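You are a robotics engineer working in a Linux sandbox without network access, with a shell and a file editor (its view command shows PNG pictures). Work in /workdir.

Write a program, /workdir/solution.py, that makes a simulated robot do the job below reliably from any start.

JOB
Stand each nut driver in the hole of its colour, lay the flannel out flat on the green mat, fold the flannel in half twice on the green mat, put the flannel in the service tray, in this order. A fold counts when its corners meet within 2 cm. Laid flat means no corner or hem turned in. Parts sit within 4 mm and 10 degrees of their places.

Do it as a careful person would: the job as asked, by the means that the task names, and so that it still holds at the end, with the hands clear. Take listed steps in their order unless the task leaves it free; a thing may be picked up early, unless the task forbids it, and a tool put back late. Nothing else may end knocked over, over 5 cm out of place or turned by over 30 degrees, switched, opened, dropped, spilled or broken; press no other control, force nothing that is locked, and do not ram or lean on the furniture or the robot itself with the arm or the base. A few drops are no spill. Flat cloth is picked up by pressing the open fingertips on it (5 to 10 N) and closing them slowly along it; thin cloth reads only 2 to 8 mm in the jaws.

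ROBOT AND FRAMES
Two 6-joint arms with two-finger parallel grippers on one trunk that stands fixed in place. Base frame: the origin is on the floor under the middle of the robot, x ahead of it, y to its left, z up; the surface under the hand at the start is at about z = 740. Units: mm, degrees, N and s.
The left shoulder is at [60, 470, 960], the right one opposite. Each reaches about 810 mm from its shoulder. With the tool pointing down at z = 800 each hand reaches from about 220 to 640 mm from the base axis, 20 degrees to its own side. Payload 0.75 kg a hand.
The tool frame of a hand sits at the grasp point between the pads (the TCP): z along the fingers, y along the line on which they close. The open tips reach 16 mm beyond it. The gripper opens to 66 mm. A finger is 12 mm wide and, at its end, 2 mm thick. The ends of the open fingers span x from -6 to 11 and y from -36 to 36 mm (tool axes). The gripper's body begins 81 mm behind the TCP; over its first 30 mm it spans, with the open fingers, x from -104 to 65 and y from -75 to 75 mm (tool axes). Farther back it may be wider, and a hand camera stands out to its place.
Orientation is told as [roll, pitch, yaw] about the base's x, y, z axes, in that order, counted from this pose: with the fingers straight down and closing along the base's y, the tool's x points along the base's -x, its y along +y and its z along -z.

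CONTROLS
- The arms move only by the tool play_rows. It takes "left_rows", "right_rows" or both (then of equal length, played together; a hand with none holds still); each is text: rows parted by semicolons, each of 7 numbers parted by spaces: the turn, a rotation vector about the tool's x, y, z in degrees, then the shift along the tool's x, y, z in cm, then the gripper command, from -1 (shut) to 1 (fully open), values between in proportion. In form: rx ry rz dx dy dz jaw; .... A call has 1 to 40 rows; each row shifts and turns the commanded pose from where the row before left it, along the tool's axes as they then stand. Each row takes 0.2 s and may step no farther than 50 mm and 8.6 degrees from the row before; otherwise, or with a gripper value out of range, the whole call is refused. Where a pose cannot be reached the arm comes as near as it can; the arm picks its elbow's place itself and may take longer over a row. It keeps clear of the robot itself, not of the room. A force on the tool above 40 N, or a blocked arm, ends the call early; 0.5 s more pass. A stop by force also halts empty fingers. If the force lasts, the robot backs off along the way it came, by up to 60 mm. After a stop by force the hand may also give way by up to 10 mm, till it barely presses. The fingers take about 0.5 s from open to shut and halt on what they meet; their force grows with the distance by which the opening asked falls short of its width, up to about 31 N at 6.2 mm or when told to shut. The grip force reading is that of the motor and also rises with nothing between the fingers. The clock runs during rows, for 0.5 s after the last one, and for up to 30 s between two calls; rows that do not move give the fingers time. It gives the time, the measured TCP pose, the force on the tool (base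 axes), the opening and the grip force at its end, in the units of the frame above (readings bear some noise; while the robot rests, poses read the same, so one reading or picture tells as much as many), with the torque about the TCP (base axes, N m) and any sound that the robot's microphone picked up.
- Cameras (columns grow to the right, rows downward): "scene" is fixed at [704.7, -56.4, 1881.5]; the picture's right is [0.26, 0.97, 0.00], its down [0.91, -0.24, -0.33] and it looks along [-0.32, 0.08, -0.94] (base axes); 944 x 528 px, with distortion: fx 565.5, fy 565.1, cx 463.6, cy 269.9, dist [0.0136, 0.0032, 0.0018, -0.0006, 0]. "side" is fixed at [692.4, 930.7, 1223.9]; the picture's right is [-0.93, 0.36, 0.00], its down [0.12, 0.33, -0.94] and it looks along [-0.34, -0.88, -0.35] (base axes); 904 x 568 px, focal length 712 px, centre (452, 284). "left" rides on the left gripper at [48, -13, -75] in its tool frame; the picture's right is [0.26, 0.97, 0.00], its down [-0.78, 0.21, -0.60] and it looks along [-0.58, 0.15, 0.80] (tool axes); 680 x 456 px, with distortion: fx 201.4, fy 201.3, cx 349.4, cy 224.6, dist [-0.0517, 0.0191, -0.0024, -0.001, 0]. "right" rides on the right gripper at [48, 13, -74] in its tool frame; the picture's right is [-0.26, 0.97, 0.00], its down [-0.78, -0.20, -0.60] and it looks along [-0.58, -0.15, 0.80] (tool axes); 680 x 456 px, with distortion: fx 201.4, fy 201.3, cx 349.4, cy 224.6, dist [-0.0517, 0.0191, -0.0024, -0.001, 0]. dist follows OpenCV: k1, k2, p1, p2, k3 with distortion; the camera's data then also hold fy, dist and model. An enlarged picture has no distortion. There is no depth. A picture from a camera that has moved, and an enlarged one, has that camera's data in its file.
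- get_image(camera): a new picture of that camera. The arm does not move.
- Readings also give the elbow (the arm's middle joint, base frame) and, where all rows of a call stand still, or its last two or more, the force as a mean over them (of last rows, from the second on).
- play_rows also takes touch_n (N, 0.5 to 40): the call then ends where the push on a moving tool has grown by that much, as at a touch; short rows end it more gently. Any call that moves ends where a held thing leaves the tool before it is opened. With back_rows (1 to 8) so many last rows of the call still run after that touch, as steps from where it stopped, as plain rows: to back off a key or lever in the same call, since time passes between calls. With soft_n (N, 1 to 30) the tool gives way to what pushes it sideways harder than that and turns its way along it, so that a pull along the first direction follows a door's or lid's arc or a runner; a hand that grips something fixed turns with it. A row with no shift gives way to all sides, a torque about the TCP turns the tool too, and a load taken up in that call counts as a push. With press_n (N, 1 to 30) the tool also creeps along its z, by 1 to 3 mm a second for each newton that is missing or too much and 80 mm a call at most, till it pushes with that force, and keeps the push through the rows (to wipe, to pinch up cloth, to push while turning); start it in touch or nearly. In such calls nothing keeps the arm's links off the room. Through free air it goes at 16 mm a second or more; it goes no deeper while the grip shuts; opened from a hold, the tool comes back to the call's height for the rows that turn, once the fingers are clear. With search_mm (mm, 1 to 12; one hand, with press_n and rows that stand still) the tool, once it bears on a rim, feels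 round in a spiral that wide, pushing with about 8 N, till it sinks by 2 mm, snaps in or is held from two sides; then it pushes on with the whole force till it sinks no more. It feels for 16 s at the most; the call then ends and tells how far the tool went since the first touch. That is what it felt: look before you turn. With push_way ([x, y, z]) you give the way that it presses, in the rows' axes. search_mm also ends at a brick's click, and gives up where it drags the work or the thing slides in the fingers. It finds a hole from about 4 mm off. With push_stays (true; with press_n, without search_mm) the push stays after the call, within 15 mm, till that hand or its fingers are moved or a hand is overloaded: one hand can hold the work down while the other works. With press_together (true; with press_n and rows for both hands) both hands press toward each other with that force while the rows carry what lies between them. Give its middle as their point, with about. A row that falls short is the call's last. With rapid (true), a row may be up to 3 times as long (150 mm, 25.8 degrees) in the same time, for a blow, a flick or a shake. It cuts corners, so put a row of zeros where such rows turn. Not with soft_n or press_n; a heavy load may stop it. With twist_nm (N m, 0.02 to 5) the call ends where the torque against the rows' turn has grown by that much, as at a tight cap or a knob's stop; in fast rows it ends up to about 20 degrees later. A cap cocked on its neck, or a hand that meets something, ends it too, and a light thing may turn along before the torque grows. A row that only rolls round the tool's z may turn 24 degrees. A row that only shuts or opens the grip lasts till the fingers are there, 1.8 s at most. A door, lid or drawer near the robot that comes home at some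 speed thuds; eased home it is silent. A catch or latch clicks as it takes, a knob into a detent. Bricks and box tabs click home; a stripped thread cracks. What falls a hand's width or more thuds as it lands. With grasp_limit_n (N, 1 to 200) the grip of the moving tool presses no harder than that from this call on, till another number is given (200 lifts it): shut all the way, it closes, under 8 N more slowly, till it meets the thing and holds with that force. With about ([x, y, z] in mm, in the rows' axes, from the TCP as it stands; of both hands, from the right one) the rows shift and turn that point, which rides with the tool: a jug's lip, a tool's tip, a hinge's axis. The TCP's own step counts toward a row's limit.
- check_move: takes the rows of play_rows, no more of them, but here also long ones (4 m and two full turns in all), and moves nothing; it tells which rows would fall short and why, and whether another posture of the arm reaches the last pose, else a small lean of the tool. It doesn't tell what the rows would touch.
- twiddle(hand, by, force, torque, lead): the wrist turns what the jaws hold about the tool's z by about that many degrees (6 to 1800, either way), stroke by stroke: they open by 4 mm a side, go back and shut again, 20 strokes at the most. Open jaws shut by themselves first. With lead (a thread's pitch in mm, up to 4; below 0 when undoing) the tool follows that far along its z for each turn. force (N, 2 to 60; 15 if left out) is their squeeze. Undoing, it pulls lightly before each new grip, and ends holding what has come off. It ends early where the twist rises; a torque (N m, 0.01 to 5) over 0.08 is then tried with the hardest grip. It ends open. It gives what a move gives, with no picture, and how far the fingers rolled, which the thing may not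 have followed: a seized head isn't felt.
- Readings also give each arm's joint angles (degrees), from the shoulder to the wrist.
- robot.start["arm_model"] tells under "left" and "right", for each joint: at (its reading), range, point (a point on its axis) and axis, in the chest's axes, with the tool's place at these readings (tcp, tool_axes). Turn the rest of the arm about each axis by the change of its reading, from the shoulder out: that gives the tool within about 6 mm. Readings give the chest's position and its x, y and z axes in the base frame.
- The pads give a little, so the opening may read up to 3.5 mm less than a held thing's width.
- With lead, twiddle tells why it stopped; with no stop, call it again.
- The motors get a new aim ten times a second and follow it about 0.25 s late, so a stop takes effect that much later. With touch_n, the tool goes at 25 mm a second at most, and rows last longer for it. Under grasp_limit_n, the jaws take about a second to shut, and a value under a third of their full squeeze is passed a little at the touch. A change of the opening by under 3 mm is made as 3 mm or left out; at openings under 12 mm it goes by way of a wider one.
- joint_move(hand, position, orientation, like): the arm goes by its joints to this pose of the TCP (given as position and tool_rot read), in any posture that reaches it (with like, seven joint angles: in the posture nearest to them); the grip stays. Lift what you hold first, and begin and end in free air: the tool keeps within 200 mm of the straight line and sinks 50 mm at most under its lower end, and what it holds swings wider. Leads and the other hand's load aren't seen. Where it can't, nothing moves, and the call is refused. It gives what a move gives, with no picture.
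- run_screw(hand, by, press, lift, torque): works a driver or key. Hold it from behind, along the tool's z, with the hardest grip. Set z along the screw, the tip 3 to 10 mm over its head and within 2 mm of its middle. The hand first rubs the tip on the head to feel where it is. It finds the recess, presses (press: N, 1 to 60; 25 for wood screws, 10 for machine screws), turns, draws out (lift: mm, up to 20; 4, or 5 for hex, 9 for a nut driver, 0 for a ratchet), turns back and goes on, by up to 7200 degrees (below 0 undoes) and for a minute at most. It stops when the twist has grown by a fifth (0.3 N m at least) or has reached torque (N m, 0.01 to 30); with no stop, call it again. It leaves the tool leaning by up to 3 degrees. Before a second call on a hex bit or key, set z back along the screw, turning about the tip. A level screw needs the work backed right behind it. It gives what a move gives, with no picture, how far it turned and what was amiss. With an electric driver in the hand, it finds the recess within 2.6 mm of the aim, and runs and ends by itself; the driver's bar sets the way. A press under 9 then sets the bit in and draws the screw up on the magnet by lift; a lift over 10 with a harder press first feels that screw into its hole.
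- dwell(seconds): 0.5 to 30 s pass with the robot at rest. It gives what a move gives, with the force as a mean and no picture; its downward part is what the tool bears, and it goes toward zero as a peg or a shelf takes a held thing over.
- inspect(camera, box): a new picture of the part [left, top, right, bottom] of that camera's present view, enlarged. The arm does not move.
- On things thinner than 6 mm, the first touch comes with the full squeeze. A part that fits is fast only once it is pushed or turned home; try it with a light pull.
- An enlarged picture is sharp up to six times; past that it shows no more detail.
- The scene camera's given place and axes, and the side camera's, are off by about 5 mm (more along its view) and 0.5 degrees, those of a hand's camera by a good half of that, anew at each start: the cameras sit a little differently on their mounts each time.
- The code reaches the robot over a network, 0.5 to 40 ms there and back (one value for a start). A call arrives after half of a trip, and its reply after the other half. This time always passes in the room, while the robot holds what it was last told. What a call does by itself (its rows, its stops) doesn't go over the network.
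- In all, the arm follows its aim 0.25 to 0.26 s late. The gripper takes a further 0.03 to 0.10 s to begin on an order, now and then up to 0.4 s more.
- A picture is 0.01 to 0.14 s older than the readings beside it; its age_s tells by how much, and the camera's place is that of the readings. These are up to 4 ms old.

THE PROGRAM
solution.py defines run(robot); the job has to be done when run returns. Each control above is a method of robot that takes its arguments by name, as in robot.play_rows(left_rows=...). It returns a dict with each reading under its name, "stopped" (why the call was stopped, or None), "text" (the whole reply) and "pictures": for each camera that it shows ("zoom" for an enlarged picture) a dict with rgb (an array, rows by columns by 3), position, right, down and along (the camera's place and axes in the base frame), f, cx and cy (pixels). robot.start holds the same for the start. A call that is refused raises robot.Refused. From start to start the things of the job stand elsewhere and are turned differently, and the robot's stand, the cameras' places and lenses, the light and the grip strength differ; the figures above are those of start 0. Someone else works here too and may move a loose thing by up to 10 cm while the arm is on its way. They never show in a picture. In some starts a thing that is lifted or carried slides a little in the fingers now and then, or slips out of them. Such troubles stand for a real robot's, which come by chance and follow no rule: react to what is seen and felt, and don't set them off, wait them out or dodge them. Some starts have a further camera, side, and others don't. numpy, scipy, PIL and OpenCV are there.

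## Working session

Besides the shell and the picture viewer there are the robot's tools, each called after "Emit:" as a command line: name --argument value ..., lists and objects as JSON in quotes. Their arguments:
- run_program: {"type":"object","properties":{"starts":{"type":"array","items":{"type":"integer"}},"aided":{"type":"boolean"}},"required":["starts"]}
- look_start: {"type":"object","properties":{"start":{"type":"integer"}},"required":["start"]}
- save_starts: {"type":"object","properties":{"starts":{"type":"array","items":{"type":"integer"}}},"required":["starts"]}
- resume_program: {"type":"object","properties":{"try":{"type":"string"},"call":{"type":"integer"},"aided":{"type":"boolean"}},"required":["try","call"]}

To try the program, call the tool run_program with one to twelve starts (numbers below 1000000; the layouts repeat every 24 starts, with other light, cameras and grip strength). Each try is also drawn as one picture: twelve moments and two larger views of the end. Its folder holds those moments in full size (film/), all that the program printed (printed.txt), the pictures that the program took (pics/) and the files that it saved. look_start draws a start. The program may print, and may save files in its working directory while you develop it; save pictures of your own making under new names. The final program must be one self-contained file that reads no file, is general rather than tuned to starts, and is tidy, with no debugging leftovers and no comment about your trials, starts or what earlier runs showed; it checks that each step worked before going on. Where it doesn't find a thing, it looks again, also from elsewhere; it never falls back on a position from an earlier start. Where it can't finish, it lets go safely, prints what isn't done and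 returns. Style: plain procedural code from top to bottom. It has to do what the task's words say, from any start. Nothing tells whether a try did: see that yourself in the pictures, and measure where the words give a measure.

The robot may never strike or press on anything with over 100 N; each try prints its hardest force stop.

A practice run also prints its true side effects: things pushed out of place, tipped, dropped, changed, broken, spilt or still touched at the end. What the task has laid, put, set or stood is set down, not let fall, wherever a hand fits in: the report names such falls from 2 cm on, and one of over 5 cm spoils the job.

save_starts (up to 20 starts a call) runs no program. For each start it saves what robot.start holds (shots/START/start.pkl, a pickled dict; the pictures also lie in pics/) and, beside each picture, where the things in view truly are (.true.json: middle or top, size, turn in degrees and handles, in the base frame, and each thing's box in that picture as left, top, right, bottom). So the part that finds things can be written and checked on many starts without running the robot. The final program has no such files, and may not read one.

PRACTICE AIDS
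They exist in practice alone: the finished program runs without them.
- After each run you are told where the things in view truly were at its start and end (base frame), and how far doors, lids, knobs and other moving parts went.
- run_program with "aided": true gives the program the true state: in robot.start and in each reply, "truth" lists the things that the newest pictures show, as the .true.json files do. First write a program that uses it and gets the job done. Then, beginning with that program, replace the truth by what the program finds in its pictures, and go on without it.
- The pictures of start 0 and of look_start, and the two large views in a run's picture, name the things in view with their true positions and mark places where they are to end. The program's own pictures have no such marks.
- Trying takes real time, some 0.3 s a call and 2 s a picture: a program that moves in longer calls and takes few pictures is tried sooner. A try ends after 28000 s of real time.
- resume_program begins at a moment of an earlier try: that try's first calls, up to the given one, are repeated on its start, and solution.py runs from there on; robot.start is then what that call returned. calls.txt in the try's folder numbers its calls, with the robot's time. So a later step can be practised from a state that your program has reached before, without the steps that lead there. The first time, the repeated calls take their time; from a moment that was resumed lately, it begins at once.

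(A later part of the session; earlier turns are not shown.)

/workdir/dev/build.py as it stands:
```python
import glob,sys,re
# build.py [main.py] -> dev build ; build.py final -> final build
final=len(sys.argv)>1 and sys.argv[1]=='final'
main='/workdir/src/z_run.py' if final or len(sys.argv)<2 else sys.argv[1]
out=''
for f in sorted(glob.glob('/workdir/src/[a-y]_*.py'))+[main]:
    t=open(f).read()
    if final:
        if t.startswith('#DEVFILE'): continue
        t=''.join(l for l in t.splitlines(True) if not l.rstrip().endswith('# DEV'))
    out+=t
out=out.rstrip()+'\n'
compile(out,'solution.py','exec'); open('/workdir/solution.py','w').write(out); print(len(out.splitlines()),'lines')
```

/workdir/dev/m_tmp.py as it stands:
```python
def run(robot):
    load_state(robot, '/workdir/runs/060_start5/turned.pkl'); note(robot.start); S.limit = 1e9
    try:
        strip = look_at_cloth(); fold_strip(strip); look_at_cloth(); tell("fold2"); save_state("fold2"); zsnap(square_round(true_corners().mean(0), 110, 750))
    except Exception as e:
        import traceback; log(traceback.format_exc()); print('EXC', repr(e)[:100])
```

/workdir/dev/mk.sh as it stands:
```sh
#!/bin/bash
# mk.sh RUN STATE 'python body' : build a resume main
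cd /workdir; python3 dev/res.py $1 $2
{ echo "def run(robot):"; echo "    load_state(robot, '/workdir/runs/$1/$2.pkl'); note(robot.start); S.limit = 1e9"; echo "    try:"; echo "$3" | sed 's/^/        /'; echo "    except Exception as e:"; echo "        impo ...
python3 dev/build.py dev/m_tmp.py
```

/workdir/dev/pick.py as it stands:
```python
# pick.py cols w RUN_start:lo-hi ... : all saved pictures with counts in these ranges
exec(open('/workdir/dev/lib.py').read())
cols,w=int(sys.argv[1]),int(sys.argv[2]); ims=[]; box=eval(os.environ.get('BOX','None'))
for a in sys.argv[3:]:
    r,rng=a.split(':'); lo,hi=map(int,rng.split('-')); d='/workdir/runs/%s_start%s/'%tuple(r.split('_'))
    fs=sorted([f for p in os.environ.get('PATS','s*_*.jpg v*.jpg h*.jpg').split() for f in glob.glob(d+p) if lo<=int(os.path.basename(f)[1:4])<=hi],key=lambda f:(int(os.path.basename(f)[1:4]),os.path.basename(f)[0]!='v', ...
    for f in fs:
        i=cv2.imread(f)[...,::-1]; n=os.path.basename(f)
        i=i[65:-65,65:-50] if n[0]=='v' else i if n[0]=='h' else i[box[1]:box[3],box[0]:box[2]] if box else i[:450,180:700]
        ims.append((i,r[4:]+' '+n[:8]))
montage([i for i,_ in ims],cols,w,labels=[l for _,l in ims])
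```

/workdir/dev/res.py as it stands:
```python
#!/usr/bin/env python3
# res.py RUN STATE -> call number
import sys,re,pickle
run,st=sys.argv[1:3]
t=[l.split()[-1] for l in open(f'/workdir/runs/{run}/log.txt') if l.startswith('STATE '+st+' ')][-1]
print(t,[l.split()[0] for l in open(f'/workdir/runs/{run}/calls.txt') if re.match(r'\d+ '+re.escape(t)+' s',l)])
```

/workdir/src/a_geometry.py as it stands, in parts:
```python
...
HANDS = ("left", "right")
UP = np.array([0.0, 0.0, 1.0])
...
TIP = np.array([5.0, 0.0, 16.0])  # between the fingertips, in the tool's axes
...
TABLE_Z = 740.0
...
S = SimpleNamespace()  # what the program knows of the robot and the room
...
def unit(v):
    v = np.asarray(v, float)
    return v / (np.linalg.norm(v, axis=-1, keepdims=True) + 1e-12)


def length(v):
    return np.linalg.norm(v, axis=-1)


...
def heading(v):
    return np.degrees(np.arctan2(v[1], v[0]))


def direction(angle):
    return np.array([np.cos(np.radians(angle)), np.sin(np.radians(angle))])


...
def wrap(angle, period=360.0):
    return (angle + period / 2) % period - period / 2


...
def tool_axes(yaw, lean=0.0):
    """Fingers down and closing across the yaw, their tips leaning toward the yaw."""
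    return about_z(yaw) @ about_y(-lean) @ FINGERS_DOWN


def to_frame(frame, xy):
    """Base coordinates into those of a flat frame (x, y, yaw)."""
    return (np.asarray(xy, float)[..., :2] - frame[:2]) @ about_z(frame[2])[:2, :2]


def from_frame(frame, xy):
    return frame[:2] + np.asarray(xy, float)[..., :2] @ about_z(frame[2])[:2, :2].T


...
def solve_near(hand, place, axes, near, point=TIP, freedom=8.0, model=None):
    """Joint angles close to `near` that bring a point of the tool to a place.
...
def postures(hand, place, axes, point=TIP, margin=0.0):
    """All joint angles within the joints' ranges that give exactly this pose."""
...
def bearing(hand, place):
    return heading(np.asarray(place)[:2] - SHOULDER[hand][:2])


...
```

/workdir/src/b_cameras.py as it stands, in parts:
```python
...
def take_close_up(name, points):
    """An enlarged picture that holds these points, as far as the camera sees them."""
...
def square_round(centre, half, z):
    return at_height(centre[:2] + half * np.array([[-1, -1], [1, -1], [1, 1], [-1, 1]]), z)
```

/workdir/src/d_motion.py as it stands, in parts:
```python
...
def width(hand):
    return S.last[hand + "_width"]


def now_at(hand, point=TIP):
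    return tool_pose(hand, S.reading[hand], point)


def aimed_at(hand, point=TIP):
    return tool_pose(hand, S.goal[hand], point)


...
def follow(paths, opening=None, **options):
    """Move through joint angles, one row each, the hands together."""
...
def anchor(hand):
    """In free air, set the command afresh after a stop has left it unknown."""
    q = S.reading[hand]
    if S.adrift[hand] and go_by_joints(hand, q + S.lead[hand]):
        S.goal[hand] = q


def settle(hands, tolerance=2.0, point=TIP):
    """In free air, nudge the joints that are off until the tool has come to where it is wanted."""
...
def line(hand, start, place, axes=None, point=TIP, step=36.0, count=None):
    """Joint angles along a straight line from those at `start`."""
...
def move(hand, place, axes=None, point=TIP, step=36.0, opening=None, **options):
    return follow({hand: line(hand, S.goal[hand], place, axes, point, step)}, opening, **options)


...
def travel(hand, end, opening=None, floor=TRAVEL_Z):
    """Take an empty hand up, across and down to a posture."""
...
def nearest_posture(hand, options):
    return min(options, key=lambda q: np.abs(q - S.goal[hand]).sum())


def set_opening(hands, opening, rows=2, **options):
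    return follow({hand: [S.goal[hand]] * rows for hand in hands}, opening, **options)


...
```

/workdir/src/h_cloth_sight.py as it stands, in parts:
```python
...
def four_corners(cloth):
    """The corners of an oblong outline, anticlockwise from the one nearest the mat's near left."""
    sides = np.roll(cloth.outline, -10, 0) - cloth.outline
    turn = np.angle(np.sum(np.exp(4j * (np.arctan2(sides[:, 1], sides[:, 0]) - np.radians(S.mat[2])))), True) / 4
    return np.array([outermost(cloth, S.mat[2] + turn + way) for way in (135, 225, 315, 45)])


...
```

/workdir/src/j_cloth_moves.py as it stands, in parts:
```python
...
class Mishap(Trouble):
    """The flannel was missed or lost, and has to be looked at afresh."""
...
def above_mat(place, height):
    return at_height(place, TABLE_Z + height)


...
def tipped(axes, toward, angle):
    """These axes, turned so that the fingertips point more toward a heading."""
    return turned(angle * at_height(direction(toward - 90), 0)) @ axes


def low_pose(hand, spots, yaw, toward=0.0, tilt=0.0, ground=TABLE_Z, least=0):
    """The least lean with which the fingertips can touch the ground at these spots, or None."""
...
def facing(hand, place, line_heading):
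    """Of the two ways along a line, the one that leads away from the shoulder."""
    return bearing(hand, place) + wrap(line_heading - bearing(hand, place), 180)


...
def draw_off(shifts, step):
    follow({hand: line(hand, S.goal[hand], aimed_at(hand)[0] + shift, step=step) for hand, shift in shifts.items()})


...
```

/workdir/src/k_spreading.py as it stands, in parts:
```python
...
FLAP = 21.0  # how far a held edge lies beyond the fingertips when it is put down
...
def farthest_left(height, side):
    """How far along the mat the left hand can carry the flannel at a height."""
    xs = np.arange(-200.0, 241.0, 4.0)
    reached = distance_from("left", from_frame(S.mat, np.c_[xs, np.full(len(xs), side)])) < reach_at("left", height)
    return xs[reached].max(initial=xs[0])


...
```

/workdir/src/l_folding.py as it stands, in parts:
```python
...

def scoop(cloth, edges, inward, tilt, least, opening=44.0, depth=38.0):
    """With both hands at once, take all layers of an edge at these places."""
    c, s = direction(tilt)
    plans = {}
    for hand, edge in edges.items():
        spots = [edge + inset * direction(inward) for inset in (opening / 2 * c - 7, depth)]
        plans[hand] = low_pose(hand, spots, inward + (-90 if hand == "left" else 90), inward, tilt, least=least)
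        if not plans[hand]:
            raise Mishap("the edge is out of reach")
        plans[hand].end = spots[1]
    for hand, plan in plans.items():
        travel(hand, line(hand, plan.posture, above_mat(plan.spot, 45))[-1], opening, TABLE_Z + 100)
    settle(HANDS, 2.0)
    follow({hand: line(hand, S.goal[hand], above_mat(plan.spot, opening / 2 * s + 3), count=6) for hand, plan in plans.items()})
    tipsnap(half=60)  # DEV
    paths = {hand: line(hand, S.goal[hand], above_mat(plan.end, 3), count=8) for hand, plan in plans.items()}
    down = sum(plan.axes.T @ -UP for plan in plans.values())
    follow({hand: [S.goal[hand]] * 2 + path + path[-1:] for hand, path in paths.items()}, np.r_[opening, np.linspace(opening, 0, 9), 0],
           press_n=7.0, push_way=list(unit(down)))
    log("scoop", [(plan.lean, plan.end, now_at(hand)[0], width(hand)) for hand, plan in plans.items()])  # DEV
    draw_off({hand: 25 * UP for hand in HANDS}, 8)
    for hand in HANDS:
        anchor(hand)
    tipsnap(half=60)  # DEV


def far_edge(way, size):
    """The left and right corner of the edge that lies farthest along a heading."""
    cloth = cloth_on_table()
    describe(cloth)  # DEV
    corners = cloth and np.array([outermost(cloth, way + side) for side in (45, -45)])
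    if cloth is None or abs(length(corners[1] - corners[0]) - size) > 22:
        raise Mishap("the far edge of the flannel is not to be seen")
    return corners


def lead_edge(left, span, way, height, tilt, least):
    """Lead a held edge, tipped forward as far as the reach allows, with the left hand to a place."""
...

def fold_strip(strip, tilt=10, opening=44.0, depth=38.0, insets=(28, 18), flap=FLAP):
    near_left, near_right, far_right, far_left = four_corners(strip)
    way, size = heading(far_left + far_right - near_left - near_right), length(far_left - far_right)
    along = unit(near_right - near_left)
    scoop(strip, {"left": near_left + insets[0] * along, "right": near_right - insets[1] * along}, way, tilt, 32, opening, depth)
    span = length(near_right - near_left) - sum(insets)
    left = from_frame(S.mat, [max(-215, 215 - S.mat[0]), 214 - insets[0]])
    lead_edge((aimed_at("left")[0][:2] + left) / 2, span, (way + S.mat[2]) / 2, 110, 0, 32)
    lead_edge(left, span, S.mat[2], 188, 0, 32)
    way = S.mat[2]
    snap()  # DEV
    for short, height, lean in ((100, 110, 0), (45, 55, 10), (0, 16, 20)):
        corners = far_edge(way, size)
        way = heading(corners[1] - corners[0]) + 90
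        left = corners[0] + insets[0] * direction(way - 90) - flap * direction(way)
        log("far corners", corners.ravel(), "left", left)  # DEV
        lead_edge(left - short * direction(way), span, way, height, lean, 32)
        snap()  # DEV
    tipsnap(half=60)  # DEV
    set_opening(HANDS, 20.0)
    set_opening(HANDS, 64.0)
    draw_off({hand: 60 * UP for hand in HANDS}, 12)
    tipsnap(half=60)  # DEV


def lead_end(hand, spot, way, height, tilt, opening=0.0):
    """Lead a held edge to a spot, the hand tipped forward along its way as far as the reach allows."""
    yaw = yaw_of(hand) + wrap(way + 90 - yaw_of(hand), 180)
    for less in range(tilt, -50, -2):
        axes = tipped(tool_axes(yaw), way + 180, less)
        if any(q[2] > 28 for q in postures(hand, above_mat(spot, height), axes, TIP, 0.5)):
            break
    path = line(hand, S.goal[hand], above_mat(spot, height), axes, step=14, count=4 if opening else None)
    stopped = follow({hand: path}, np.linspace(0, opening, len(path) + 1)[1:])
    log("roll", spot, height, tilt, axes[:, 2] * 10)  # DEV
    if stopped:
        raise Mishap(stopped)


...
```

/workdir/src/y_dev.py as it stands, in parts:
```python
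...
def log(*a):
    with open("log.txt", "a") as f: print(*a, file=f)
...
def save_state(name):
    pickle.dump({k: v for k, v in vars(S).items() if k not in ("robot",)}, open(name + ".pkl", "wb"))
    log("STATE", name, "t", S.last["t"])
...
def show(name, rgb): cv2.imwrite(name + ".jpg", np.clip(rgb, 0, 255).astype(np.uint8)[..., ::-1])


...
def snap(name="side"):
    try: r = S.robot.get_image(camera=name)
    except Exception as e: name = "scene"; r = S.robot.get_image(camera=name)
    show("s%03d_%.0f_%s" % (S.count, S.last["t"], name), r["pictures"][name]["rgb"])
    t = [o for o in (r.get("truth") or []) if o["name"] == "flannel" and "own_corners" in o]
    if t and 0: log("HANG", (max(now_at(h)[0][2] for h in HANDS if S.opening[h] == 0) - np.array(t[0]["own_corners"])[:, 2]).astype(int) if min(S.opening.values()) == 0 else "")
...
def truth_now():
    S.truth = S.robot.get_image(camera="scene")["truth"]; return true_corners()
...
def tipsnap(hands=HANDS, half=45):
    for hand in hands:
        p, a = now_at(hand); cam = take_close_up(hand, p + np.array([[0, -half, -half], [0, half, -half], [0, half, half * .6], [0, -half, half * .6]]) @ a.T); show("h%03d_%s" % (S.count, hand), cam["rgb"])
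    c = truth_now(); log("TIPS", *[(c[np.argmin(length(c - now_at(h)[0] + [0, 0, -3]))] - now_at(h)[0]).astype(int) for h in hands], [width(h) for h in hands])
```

View /workdir/dev/v.jpg

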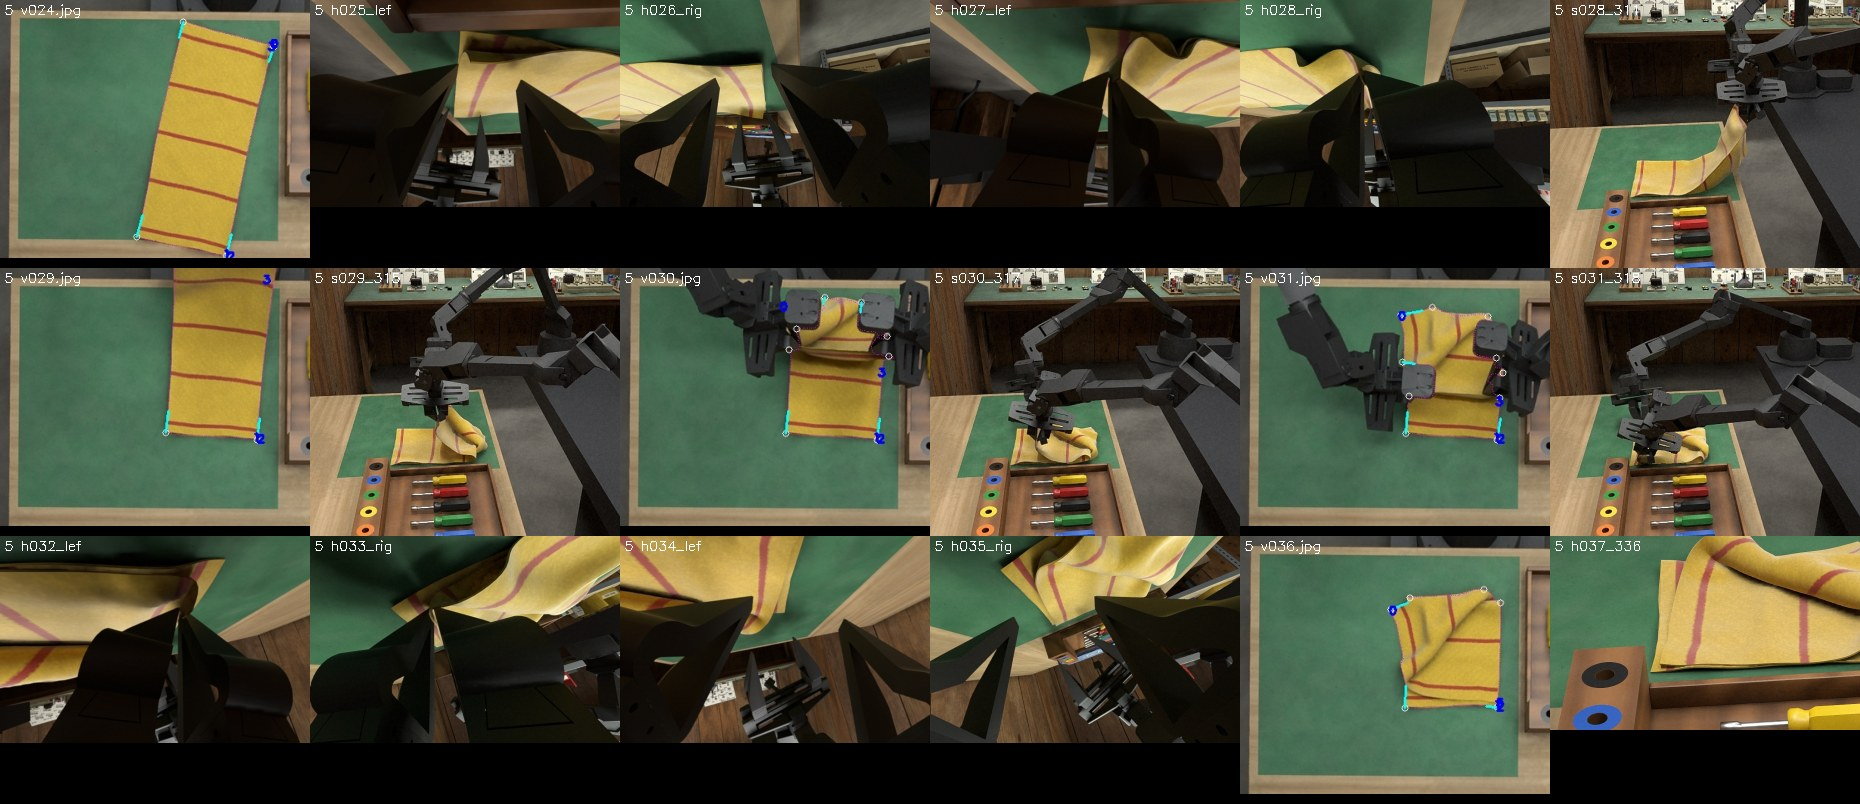

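```bash
cd /workdir
cat >> src/y_dev.py <<'E'
def grip_test(variants, hand="left", pair=(0, 3), far=(1, 2), side=-90, inset=28):
    for name, tilts, opening, lean, press in variants:
        c = truth_now(); low = min(pair, key=lambda k: c[k, 2]); way = heading(c[far[0]] - c[low]); ahead = direction(way)
        edge = c[low, :2] + inset * direction(way + side); edge += min(0, (c[sum(pair) - low, :2] - c[low, :2]) @ ahead) * ahead
        yaw = facing(hand, edge, way + 90); out = 1 if abs(wrap(yaw - bearing(hand, edge))) <= 90 else -1
        axes = lambda t: tipped(tool_axes(yaw, out * lean), way, t); spot = edge + (opening / 2 - 6) * ahead
        q = nearest_posture(hand, postures(hand, above_mat(spot, 30), axes(tilts[0]), TIP, 0.5))
        travel(hand, q, opening, 780); settle([hand], 1.5); move(hand, above_mat(spot, 4), step=7)
        n = 10; path = [S.goal[hand]]; ws = np.linspace(opening, 0, n + 1)
        for w, t in zip(ws[1:], np.interp(np.arange(1, n + 1) / n, np.linspace(0, 1, len(tilts)), tilts)):
            path.append(solve_near(hand, above_mat(spot + (opening - w) / 2 * ahead, 4), axes(t), path[-1]))
        follow({hand: path[:1] * 2 + path + path[-1:] * 3}, np.r_[opening, opening, ws, 0, 0, 0], press_n=press, push_way=list(axes(tilts[0]).T @ -UP))
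        w0 = width(hand); p, a = now_at(hand); t_end = np.degrees(np.arcsin(a[2, 1])); c1 = truth_now()
        move(hand, aimed_at(hand)[0] + 25 * UP, step=8); anchor(hand); move(hand, above_mat(edge + 20 * ahead, 60), step=10)
        c2 = truth_now(); tip = now_at(hand)[0]; rel = lambda v: np.r_[v[:2] @ ahead, v[2]].astype(int).tolist()
        log("GRIP", name, tilts, opening, lean, press, "w %.1f %.1f" % (w0, width(hand)), "tilt end %.1f" % t_end, "closed", rel(c1[low] - p), rel(c1[sum(pair) - low] - p), "lifted", rel(c2[low] - tip), rel(c2[sum(pair) - low] - tip), "far moved", rel(c1[far[0]] - c[far[0]]))
        p, a = now_at(hand); show("h%03d_%s" % (S.count, name), take_close_up(hand, p + np.array([[0, -50, -50], [0, 50, -50], [0, 50, 30], [0, -50, 30]]) @ a.T)["rgb"])
        move(hand, above_mat(edge + 8 * ahead, 14), step=12); set_opening([hand], 50.0); draw_off({hand: 40 * UP}, 14)
E
dev/mk.sh 060_start5 turned 'grip_test([("a", (4, 6, 10), 50.0, 32, 7.0), ("b", (2, 4, 8), 50.0, 32, 7.0), ("c", (6, 8, 12), 50.0, 32, 7.0), ("d", (4, 6, 10), 50.0, 8, 7.0), ("e", (4, 6, 10), 50.0, 32, 15.0), ("f", (10, 10), 44.0, 32, 7.0), ("g", (7, 10, 20), 30.0, 32, 7.0), ("h", (25, 25), 50.0, 32, 7.0)])'
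```

```text
286.2 ['178', '179']
2408 lines
```

Emit:
resume_program --try "runs/060_start5" --call 179 --aided true

```text
start 5: the program ran to its end; ended at 416 s after 118 calls; force stops 0; side effects: none; picture: runs/062_start5/film.png
truly, at the start (base frame, mm): service tray middle [513.0, 232.0, 769.0], turned -90.0 degrees; red nut driver middle [494.0, 163.0, 756.0], turned -90.0 degrees; orange nut driver middle [493.0, 347.0, 756.0], turned -90.0 degrees; yellow nut driver middle [493.0, 117.0, 756.0], turned -90.0 degrees; green nut driver middle [493.0, 255.0, 756.0], turned -90.0 degrees; blue nut driver middle [494.0, 301.0, 756.0], turned -90.0 degrees; black nut driver middle [493.0, 209.0, 756.0], turned -90.0 degrees; flannel middle [542.0, -197.0, 764.0], its own corners [[618.0, -202.0, 741.0], [539.0, -300.0, 741.0], [455.0, -277.0, 743.0], [613.0, -91.0, 741.0]], 19% lying open; green mat top [540.0, -178.0, 740.0], turned -90.0 degrees; service tray top [492.0, 232.0, 746.0], turned -90.0 degrees
truly, at the end (base frame, mm): service tray middle [513.0, 233.0, 769.0], turned -90.0 degrees; red nut driver middle [494.0, 164.0, 756.0], turned -90.0 degrees; orange nut driver middle [494.0, 348.0, 756.0], turned -90.0 degrees; yellow nut driver middle [494.0, 118.0, 756.0], turned -90.0 degrees; green nut driver middle [494.0, 256.0, 756.0], turned -90.0 degrees; blue nut driver middle [494.0, 302.0, 756.0], turned -90.0 degrees; black nut driver middle [494.0, 210.0, 756.0], turned -90.0 degrees; flannel middle [422.0, -8.0, 726.0], its own corners [[310.0, 100.0, 652.0], [615.0, 30.0, 741.0], [607.0, 53.0, 741.0], [303.0, 92.0, 644.0]], 38% lying open; green mat top [540.0, -178.0, 740.0], turned -90.0 degrees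; service tray top [492.0, 233.0, 746.0], turned -90.0 degrees
```

```bash
cd /workdir; grep -a "^GRIP\|Error" runs/062_start5/log.txt | cut -c1-260; python3 dev/pick.py 4 400 062_5:0-200
```

```text
GRIP a (4, 6, 10) 50.0 32 7.0 w 5.2 5.1 tilt end 10.8 closed [-3, -1] [-13, 5] lifted [-2, -3] [-12, 4] far moved [0, 0]
GRIP b (2, 4, 8) 50.0 32 7.0 w 10.0 9.4 tilt end 9.0 closed [-14, 2] [-9, 20] lifted [-18, -57] [-8, 20] far moved [-4, 0]
GRIP c (6, 8, 12) 50.0 32 7.0 w 3.4 3.4 tilt end 12.8 closed [0, -1] [-6, -1] lifted [7, -11] [-6, -2] far moved [0, 0]
GRIP d (4, 6, 10) 50.0 8 7.0 w 4.0 3.6 tilt end 10.7 closed [0, 3] [-15, 10] lifted [0, 2] [-15, 11] far moved [-4, 0]
GRIP e (4, 6, 10) 50.0 32 15.0 w 6.8 3.1 tilt end 9.1 closed [-8, 0] [-6, 9] lifted [-2, 0] [-6, 9] far moved [-25, 0]
GRIP f (10, 10) 44.0 32 7.0 w 4.5 3.4 tilt end 8.4 closed [-19, -14] [-20, -13] lifted [-14, -18] [-12, -19] far moved [-16, 0]
GRIP g (7, 10, 20) 30.0 32 7.0 w 2.2 2.2 tilt end 20.1 closed [-20, -35] [-15, -37] lifted [12, -40] [-13, -113] far moved [-1, 0]
GRIP h (25, 25) 50.0 32 7.0 w 10.8 3.3 tilt end 24.9 closed [-17, -45] [-11, -36] lifted [-24, -41] [-14, -40] far moved [-21, 0]
```

View /workdir/dev/v.jpg

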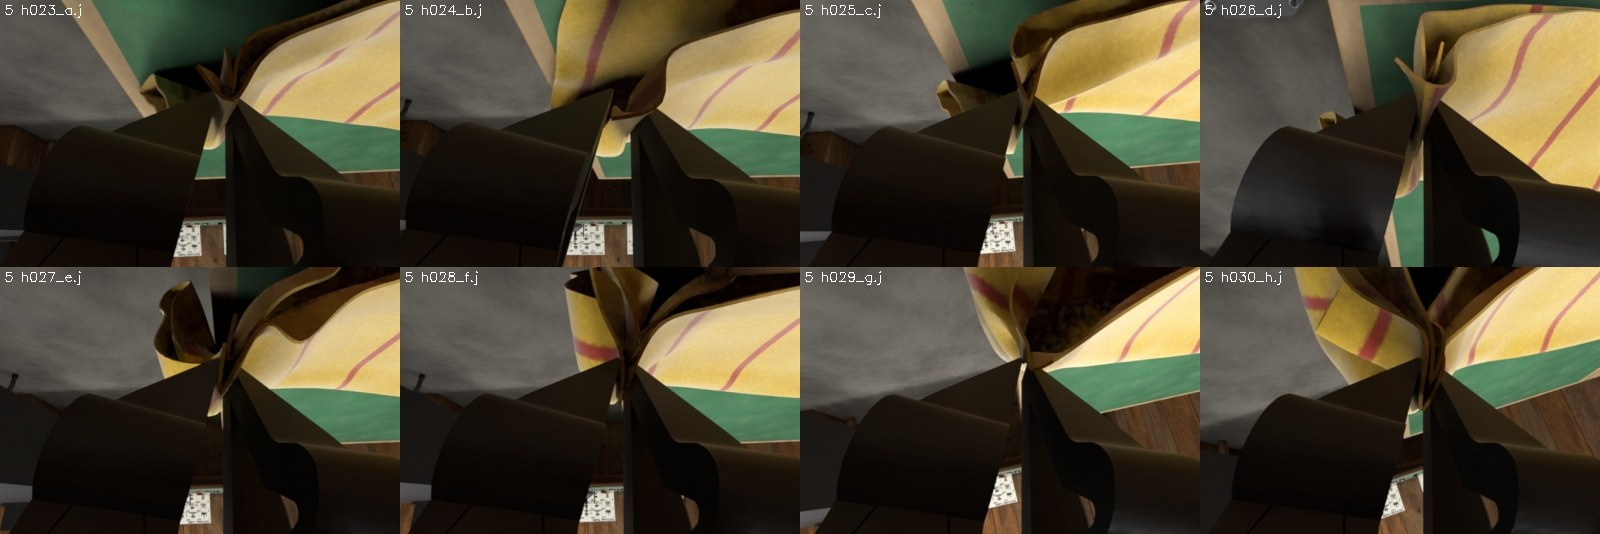

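```bash
cd /workdir
python3 - <<'E'
p='src/l_folding.py'; t=open(p).read()
a=t.index("def scoop("); b=t.index("def far_edge(")
t=t[:a]+'''def scoop(cloth, edges, inward, tilts, least, opening=44.0):
    """With both hands at once, take all layers of an edge at these places."""
    plans, ahead = {}, direction(inward)
    for hand, edge in edges.items():
        spots = [edge + inset * ahead for inset in (opening / 2 - 6, opening - 6)]
        plans[hand] = low_pose(hand, spots, inward + (-90 if hand == "left" else 90), inward, tilts[0], least=least)
        if not plans[hand]:
            raise Mishap("the edge is out of reach")
    for hand, plan in plans.items():
        travel(hand, line(hand, plan.posture, above_mat(plan.spot, 35))[-1], opening, TABLE_Z + 100)
    settle(HANDS, 1.5)
    follow({hand: line(hand, S.goal[hand], above_mat(plan.spot, 4), count=5) for hand, plan in plans.items()})
    paths, shares = {hand: [S.goal[hand]] * 3 for hand in plans}, np.linspace(0.1, 1, 10)
    for hand, plan in plans.items():
        for share in shares:
            axes = tipped(plan.axes, inward, (tilts[1] - tilts[0]) * share ** 1.5)
            paths[hand].append(solve_near(hand, above_mat(plan.spot + share * opening / 2 * ahead, 4), axes, paths[hand][-1]))
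    down = sum(plan.axes.T @ -UP for plan in plans.values())
    follow({hand: path + path[-1:] * 3 for hand, path in paths.items()}, opening * np.r_[1, 1, 1, 1 - shares, 0, 0, 0],
           press_n=7.0, push_way=list(unit(down)))
    log("scoop", [(plan.lean, plan.spot, now_at(hand)[0], width(hand)) for hand, plan in plans.items()])  # DEV
    draw_off({hand: 25 * UP for hand in HANDS}, 8)
    for hand in HANDS:
        anchor(hand)
    tipsnap(half=60)  # DEV


'''+t[b:]
a=t.index("def fold_strip("); b=t.index("def lead_end(")
t=t[:a]+'''def fold_strip(strip, tilts=(5, 11), opening=44.0, insets=(28, 18), flap=FLAP):
    near_left, near_right, far_right, far_left = four_corners(strip)
    way, size = heading(far_left + far_right - near_left - near_right), length(far_left - far_right)
    along = unit(near_right - near_left)
    scoop(strip, {"left": near_left + insets[0] * along, "right": near_right - insets[1] * along}, way, tilts, 32, opening)
    span = length(near_right - near_left) - sum(insets)
    left = from_frame(S.mat, [max(-205, 215 - S.mat[0]), 214 - insets[0]])
    lead_edge((aimed_at("left")[0][:2] + left) / 2, span, (way + S.mat[2]) / 2, 130, 0, 32)
    lead_edge(left, span, S.mat[2], 280, 0, 32)
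    way = S.mat[2]
    snap()  # DEV
    for short, height, lean in ((190, 175, 0), (100, 110, 0), (45, 55, 10)):
        corners = far_edge(way, size)
        way = heading(corners[1] - corners[0]) + 90
        left = corners[0] + insets[0] * direction(way - 90) - flap * direction(way)
        log("far corners", corners.ravel(), "left", left)  # DEV
        lead_edge(left - short * direction(way), span, way, height, lean, 32)
        snap()  # DEV
    S.end = left, span, way; save_state("above")  # DEV
    lead_edge(left, span, way, 18, 20, 32)
    tipsnap(half=60)  # DEV
    set_opening(HANDS, 20.0)
    set_opening(HANDS, 64.0)
    tipsnap(half=60)  # DEV
    draw_off({hand: 60 * UP for hand in HANDS}, 12)
    tipsnap(half=60)  # DEV


'''+t[b:]
open(p,'w').write(t)
E
dev/mk.sh 060_start5 turned 'strip = look_at_cloth(); fold_strip(strip); look_at_cloth(); tell("fold2"); save_state("fold2"); zsnap(square_round(true_corners().mean(0), 110, 750))'
```

```text
286.2 ['178', '179']
2412 lines
```

Emit:
resume_program --try "runs/060_start5" --call 179 --aided true

```text
start 5: the program ran to its end; ended at 334 s after 46 calls; force stops 0; side effects: none; picture: runs/063_start5/film.png
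truly, at the start (base frame, mm): service tray middle [513.0, 232.0, 769.0], turned -90.0 degrees; red nut driver middle [494.0, 163.0, 756.0], turned -90.0 degrees; orange nut driver middle [493.0, 347.0, 756.0], turned -90.0 degrees; yellow nut driver middle [493.0, 117.0, 756.0], turned -90.0 degrees; green nut driver middle [493.0, 255.0, 756.0], turned -90.0 degrees; blue nut driver middle [494.0, 301.0, 756.0], turned -90.0 degrees; black nut driver middle [493.0, 209.0, 756.0], turned -90.0 degrees; flannel middle [542.0, -197.0, 764.0], its own corners [[618.0, -202.0, 741.0], [539.0, -300.0, 741.0], [455.0, -277.0, 743.0], [613.0, -91.0, 741.0]], 19% lying open; green mat top [540.0, -178.0, 740.0], turned -90.0 degrees; service tray top [492.0, 232.0, 746.0], turned -90.0 degrees
truly, at the end (base frame, mm): service tray middle [513.0, 233.0, 769.0], turned -90.0 degrees; red nut driver middle [494.0, 164.0, 756.0], turned -90.0 degrees; orange nut driver middle [494.0, 348.0, 756.0], turned -90.0 degrees; yellow nut driver middle [494.0, 118.0, 756.0], turned -90.0 degrees; green nut driver middle [494.0, 256.0, 756.0], turned -90.0 degrees; blue nut driver middle [494.0, 302.0, 756.0], turned -90.0 degrees; black nut driver middle [494.0, 209.0, 756.0], turned -90.0 degrees; flannel middle [407.0, -24.0, 744.0], its own corners [[488.0, 60.0, 759.0], [485.0, 56.0, 741.0], [487.0, 67.0, 741.0], [499.0, 65.0, 759.0]], 26% lying open; green mat top [540.0, -178.0, 740.0], turned -90.0 degrees; service tray top [492.0, 233.0, 746.0], turned -90.0 degrees; folded blue work t-shirt middle [564.0, 571.0, 769.0], turned -89.0 degrees; folded blue work t-shirt middle [581.0, 576.0, 749.0], turned -91.0 degrees
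```

```bash
cd /workdir; grep -a "^TIPS\|Error\|^TRUTH\|^scoop\|^far\|^lead" runs/063_start5/log.txt | cut -c1-200; python3 dev/pick.py 6 310 063_5:0-200
```

```text
TRUTH [[385, 43, 741], [765, -42, 741], [769, -35, 742], [390, 38, 758]] {'top_z': 758.0, 'lies_open': 0.51}
scoop [(32, array([398.4,  12.2]), array([421.5,  -0.9, 743. ]), 3.8), (32, array([ 365.4, -106.1]), array([ 389.9, -105. ,  744.8]), 3.1)]
TIPS [ 4 24  0] [ 32 136  -5] [3.6, 2.7]
lead edge left [375.3   3.3 870. ] 32 [-0.6 -5.3 -8.5]
lead edge right [ 361.5 -118.7  870. ] 32 [ 0.6  5.3 -8.5]
lead edge left [ 334.5    4.8 1020. ] 32 [-0.  -5.3 -8.5]
lead edge right [ 333.5 -118.1 1020. ] 32 [ 0.   5.3 -8.5]
TRUTH [[329, 25, 1019], [478, 57, 741], [480, 67, 741], [322, 28, 1030]] {'top_z': 1042.0, 'lies_open': 0.22}
far corners [ 482.1   64.7  497.3 -101.5] left [463.7  34.9]
lead edge left [274.5  17.6 915. ] 32 [ 0.5 -5.3 -8.5]
lead edge right [ 285.7 -104.7  915. ] 32 [-0.5  5.3 -8.5]
TRUTH [[270, 36, 919], [479, 57, 741], [480, 67, 741], [263, 38, 930]] {'top_z': 942.0, 'lies_open': 0.28}
far corners [ 482.    65.8  491.9 -101.1] left [462.7  36.6]
lead edge left [362.8  30.6 850. ] 32 [ 0.3 -5.3 -8.5]
lead edge right [370.1 -92.  850. ] 32 [-0.3  5.3 -8.5]
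TRUTH [[356, 49, 851], [479, 57, 741], [481, 67, 741], [349, 51, 862]] {'top_z': 874.0, 'lies_open': 0.25}
far corners [ 482.2   64.5  490.4 -103.7] left [462.6  35.5]
lead edge left [417.6  33.3 795. ] 32 [-1.2 -5.4 -8.4]
lead edge right [423.7 -89.4 795. ] 32 [-1.7  5.2 -8.4]
lead edge left [462.6  35.5 758. ] 32 [-2.6 -5.4 -8. ]
lead edge right [468.6 -87.2 758. ] 32 [-3.2  5.2 -8. ]
TIPS [-2 24  1] [ -7 139   4] [3.4, 2.7]
TIPS [23 26  2] [ 17 144 -15] [63.6, 63.4]
TIPS [ 25  24 -53] [ 22 150 -49] [63.8, 63.8]
TRUTH [[488, 60, 759], [485, 56, 741], [487, 67, 741], [499, 65, 759]] {'top_z': 761.0, 'lies_open': 0.26}
TRUTH fold2 [[488, 60, 759], [485, 56, 741], [487, 67, 741], [499, 65, 759]] 3d 25 xy 17 [761.0]
```

View /workdir/dev/v.jpg

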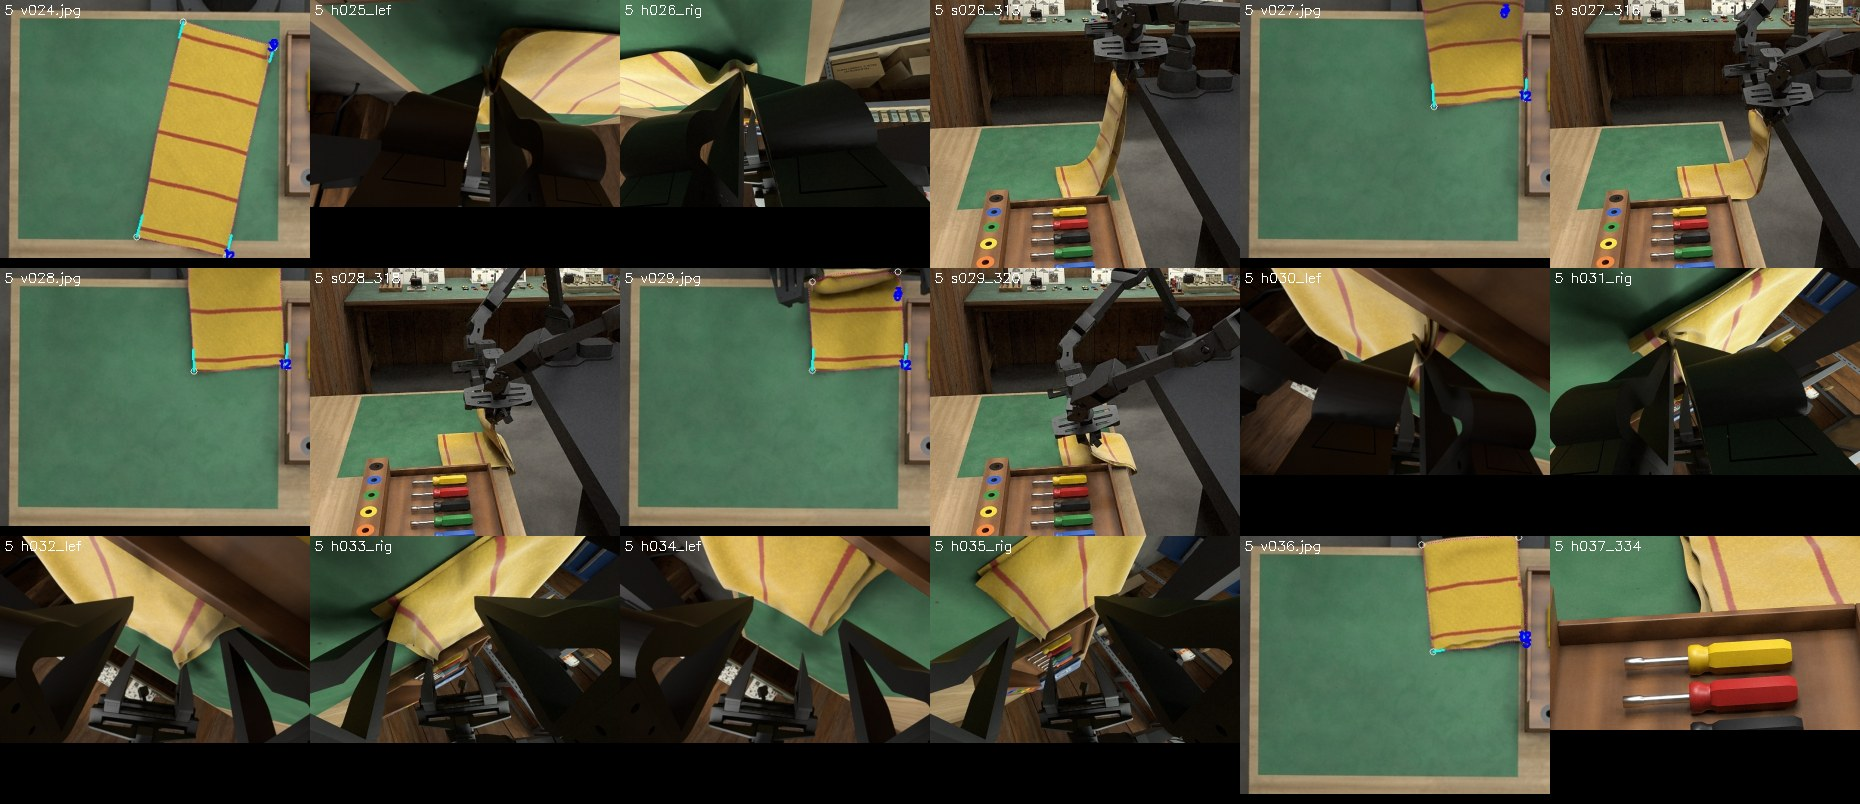

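```bash
cd /workdir
python3 - <<'E'
p='src/l_folding.py'; t=open(p).read()
a=t.index("def fold_strip("); b=t.index("def lead_end(")
t=t[:a]+'''def fold_over(cloth, tilts, insets, least):
    """Lift the near edge, draw the flannel within reach, and carry that edge over to the far one."""
    near_left, near_right, far_right, far_left = four_corners(cloth)
    way, size = heading(far_left + far_right - near_left - near_right), length(far_left - far_right)
    half, along = length(far_left - near_left) / 2, unit(near_right - near_left)
    scoop(cloth, {"left": near_left + insets[0] * along, "right": near_right - insets[1] * along}, way, tilts, least)
    span = length(near_right - near_left) - sum(insets)
    side = max(to_frame(S.mat, near_left)[1], size - 215) - insets[0]
    while farthest_left(20, side) < half - 190 and side < 218 - insets[0]:
        side += 4
    left, height = from_frame(S.mat, [max(-205, 205 - S.mat[0]), side]), half - 25
    lead_edge((aimed_at("left")[0][:2] + left) / 2, span, (way + S.mat[2]) / 2, 0.6 * height, 0, least)
    for _ in range(4):
        lead_edge(left, span, S.mat[2], height, 0, least)
        corners = far_edge(S.mat[2], size)
        beyond = to_frame(S.mat, corners)[:, 0].min() - (half - 190)
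        log("beyond", beyond, height)  # DEV
        if beyond < 14:
            break
        height += 0.7 * beyond
    for short, height, tilt in ((half - 25, half - 35, 0), (90, 95, 0), (42, 52, 10)):
        way = heading(corners[1] - corners[0]) + 90
        left = corners[0] + insets[0] * direction(way - 90) - FLAP * direction(way)
        log("far corners", corners.ravel(), "left", left)  # DEV
        lead_edge(left - short * direction(way), span, way, height, tilt, least)
        if short > 50:
            corners = far_edge(way, size)
    S.end = left, span, way; save_state("above%d" % half)  # DEV
    lead_edge(left, span, way, 18, 20, least)
    tipsnap(half=60)  # DEV
    set_opening(HANDS, 20.0)
    set_opening(HANDS, 64.0)
    draw_off({hand: 60 * UP for hand in HANDS}, 12)
    tipsnap(half=60)  # DEV


'''+t[b:]
open(p,'w').write(t)
E
cat >> src/y_dev.py <<'E'
def pat_test(hand, offsets, press=8.0, rows=5):
    for dx, dy in offsets:
        c = truth_now(); spot = c[np.argmax(c[:, 2]), :2] + [dx, dy]; plan = low_pose(hand, [spot], facing(hand, spot, 90), least=12)
        travel(hand, line(hand, plan.posture, above_mat(spot, 40))[-1], 0.0, 790); settle([hand], 2.0); move(hand, above_mat(spot, 8), step=8)
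        follow({hand: [S.goal[hand]] * rows}, press_n=press, push_way=list(plan.axes.T @ -UP)); m = truth_now(); z = now_at(hand)[0][2]
        draw_off({hand: 45 * UP}, 12); anchor(hand); log("PAT", dx, dy, "z %.0f" % z, c[:, 2], m[:, 2], truth_now().astype(int).tolist())
        p, a = now_at(hand); show("h%03d_pat" % S.count, take_close_up(hand, square_round(spot, 45, 750))["rgb"])
E
dev/mk.sh 060_start5 turned 'strip = look_at_cloth(); fold_over(strip, (5, 11), (28, 18), 32); look_at_cloth(); tell("fold2"); save_state("fold2"); pat_test("left", [(-25, -22), (-12, -10), (-4, -4)]); look_at_cloth(); tell("patted")'
```

```text
286.2 ['178', '179']
2427 lines
```

Emit:
resume_program --try "runs/060_start5" --call 179 --aided true

```text
start 5: the program ran to its end; ended at 335 s after 42 calls; force stops 0; side effects: none; picture: runs/064_start5/film.png
truly, at the start (base frame, mm): service tray middle [513.0, 232.0, 769.0], turned -90.0 degrees; red nut driver middle [494.0, 163.0, 756.0], turned -90.0 degrees; orange nut driver middle [493.0, 347.0, 756.0], turned -90.0 degrees; yellow nut driver middle [493.0, 117.0, 756.0], turned -90.0 degrees; green nut driver middle [493.0, 255.0, 756.0], turned -90.0 degrees; blue nut driver middle [494.0, 301.0, 756.0], turned -90.0 degrees; black nut driver middle [493.0, 209.0, 756.0], turned -90.0 degrees; flannel middle [542.0, -197.0, 764.0], its own corners [[618.0, -202.0, 741.0], [539.0, -300.0, 741.0], [455.0, -277.0, 743.0], [613.0, -91.0, 741.0]], 19% lying open; green mat top [540.0, -178.0, 740.0], turned -90.0 degrees; service tray top [492.0, 232.0, 746.0], turned -90.0 degrees
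truly, at the end (base frame, mm): service tray middle [513.0, 233.0, 769.0], turned -90.0 degrees; red nut driver middle [494.0, 164.0, 756.0], turned -90.0 degrees; orange nut driver middle [494.0, 348.0, 756.0], turned -90.0 degrees; yellow nut driver middle [494.0, 118.0, 756.0], turned -90.0 degrees; green nut driver middle [494.0, 256.0, 756.0], turned -90.0 degrees; blue nut driver middle [494.0, 302.0, 756.0], turned -90.0 degrees; black nut driver middle [494.0, 209.0, 756.0], turned -90.0 degrees; flannel middle [476.0, -24.0, 744.0], its own corners [[552.0, 52.0, 763.0], [560.0, 52.0, 741.0], [561.0, 62.0, 742.0], [573.0, 56.0, 758.0]], 26% lying open; green mat top [540.0, -178.0, 740.0], turned -90.0 degrees; service tray top [492.0, 233.0, 746.0], turned -90.0 degrees; folded blue work t-shirt middle [564.0, 571.0, 769.0], turned -89.0 degrees; folded blue work t-shirt middle [581.0, 576.0, 749.0], turned -91.0 degrees
EXC AttributeError("'NoneType' object has no attribute 'posture'")
```

```bash
cd /workdir; grep -a "^TIPS\|Error\|^TRUTH\|^scoop\|^far\|^beyond\|^PAT" runs/064_start5/log.txt | cut -c1-200; python3 dev/pick.py 6 310 064_5:0-200
```

```text
TRUTH [[385, 43, 741], [765, -42, 741], [769, -35, 742], [390, 38, 758]] {'top_z': 758.0, 'lies_open': 0.51}
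scoop [(32, array([398.4,  12.2]), array([421.5,  -0.9, 743. ]), 3.8), (32, array([ 365.4, -106.1]), array([ 389.9, -105. ,  744.8]), 3.1)]
TIPS [ 4 24  0] [ 32 136  -5] [3.6, 2.7]
TRUTH [[332, 34, 911], [605, 35, 741], [606, 45, 741], [326, 37, 922]] {'top_z': 934.0, 'lies_open': 0.35}
beyond 50.98371284896657 168.7500139766069
TRUTH [[330, 35, 945], [571, 45, 741], [571, 56, 741], [323, 38, 956]] {'top_z': 968.0, 'lies_open': 0.31}
beyond 24.268706046789976 204.4386129708835
TRUTH [[330, 35, 962], [552, 51, 741], [553, 61, 741], [323, 38, 973]] {'top_z': 985.0, 'lies_open': 0.3}
beyond 8.900578988686119 221.42670720363648
far corners [ 553.5   56.9  551.3 -109.5] left [532.1  29.2]
TRUTH [[360, 50, 902], [552, 51, 741], [553, 61, 741], [353, 53, 913]] {'top_z': 925.0, 'lies_open': 0.28}
far corners [ 554.3   55.3  549.6 -109.9] left [532.5  27.9]
TRUTH [[437, 50, 837], [552, 51, 741], [553, 61, 741], [431, 53, 847]] {'top_z': 860.0, 'lies_open': 0.27}
far corners [ 554.6   55.4  549.3 -110.2] left [532.7  28.1]
TIPS [ 0 25  0] [  0 139  -1] [3.8, 2.7]
TIPS [ 25  25 -48] [ 25 148 -43] [63.8, 63.8]
TRUTH [[552, 52, 763], [560, 52, 741], [561, 62, 742], [573, 56, 758]] {'top_z': 763.0, 'lies_open': 0.26}
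TRUTH fold2 [[552, 52, 763], [560, 52, 741], [561, 62, 742], [573, 56, 758]] 3d 25 xy 21 [763.0]
AttributeError: 'NoneType' object has no attribute 'posture'
```

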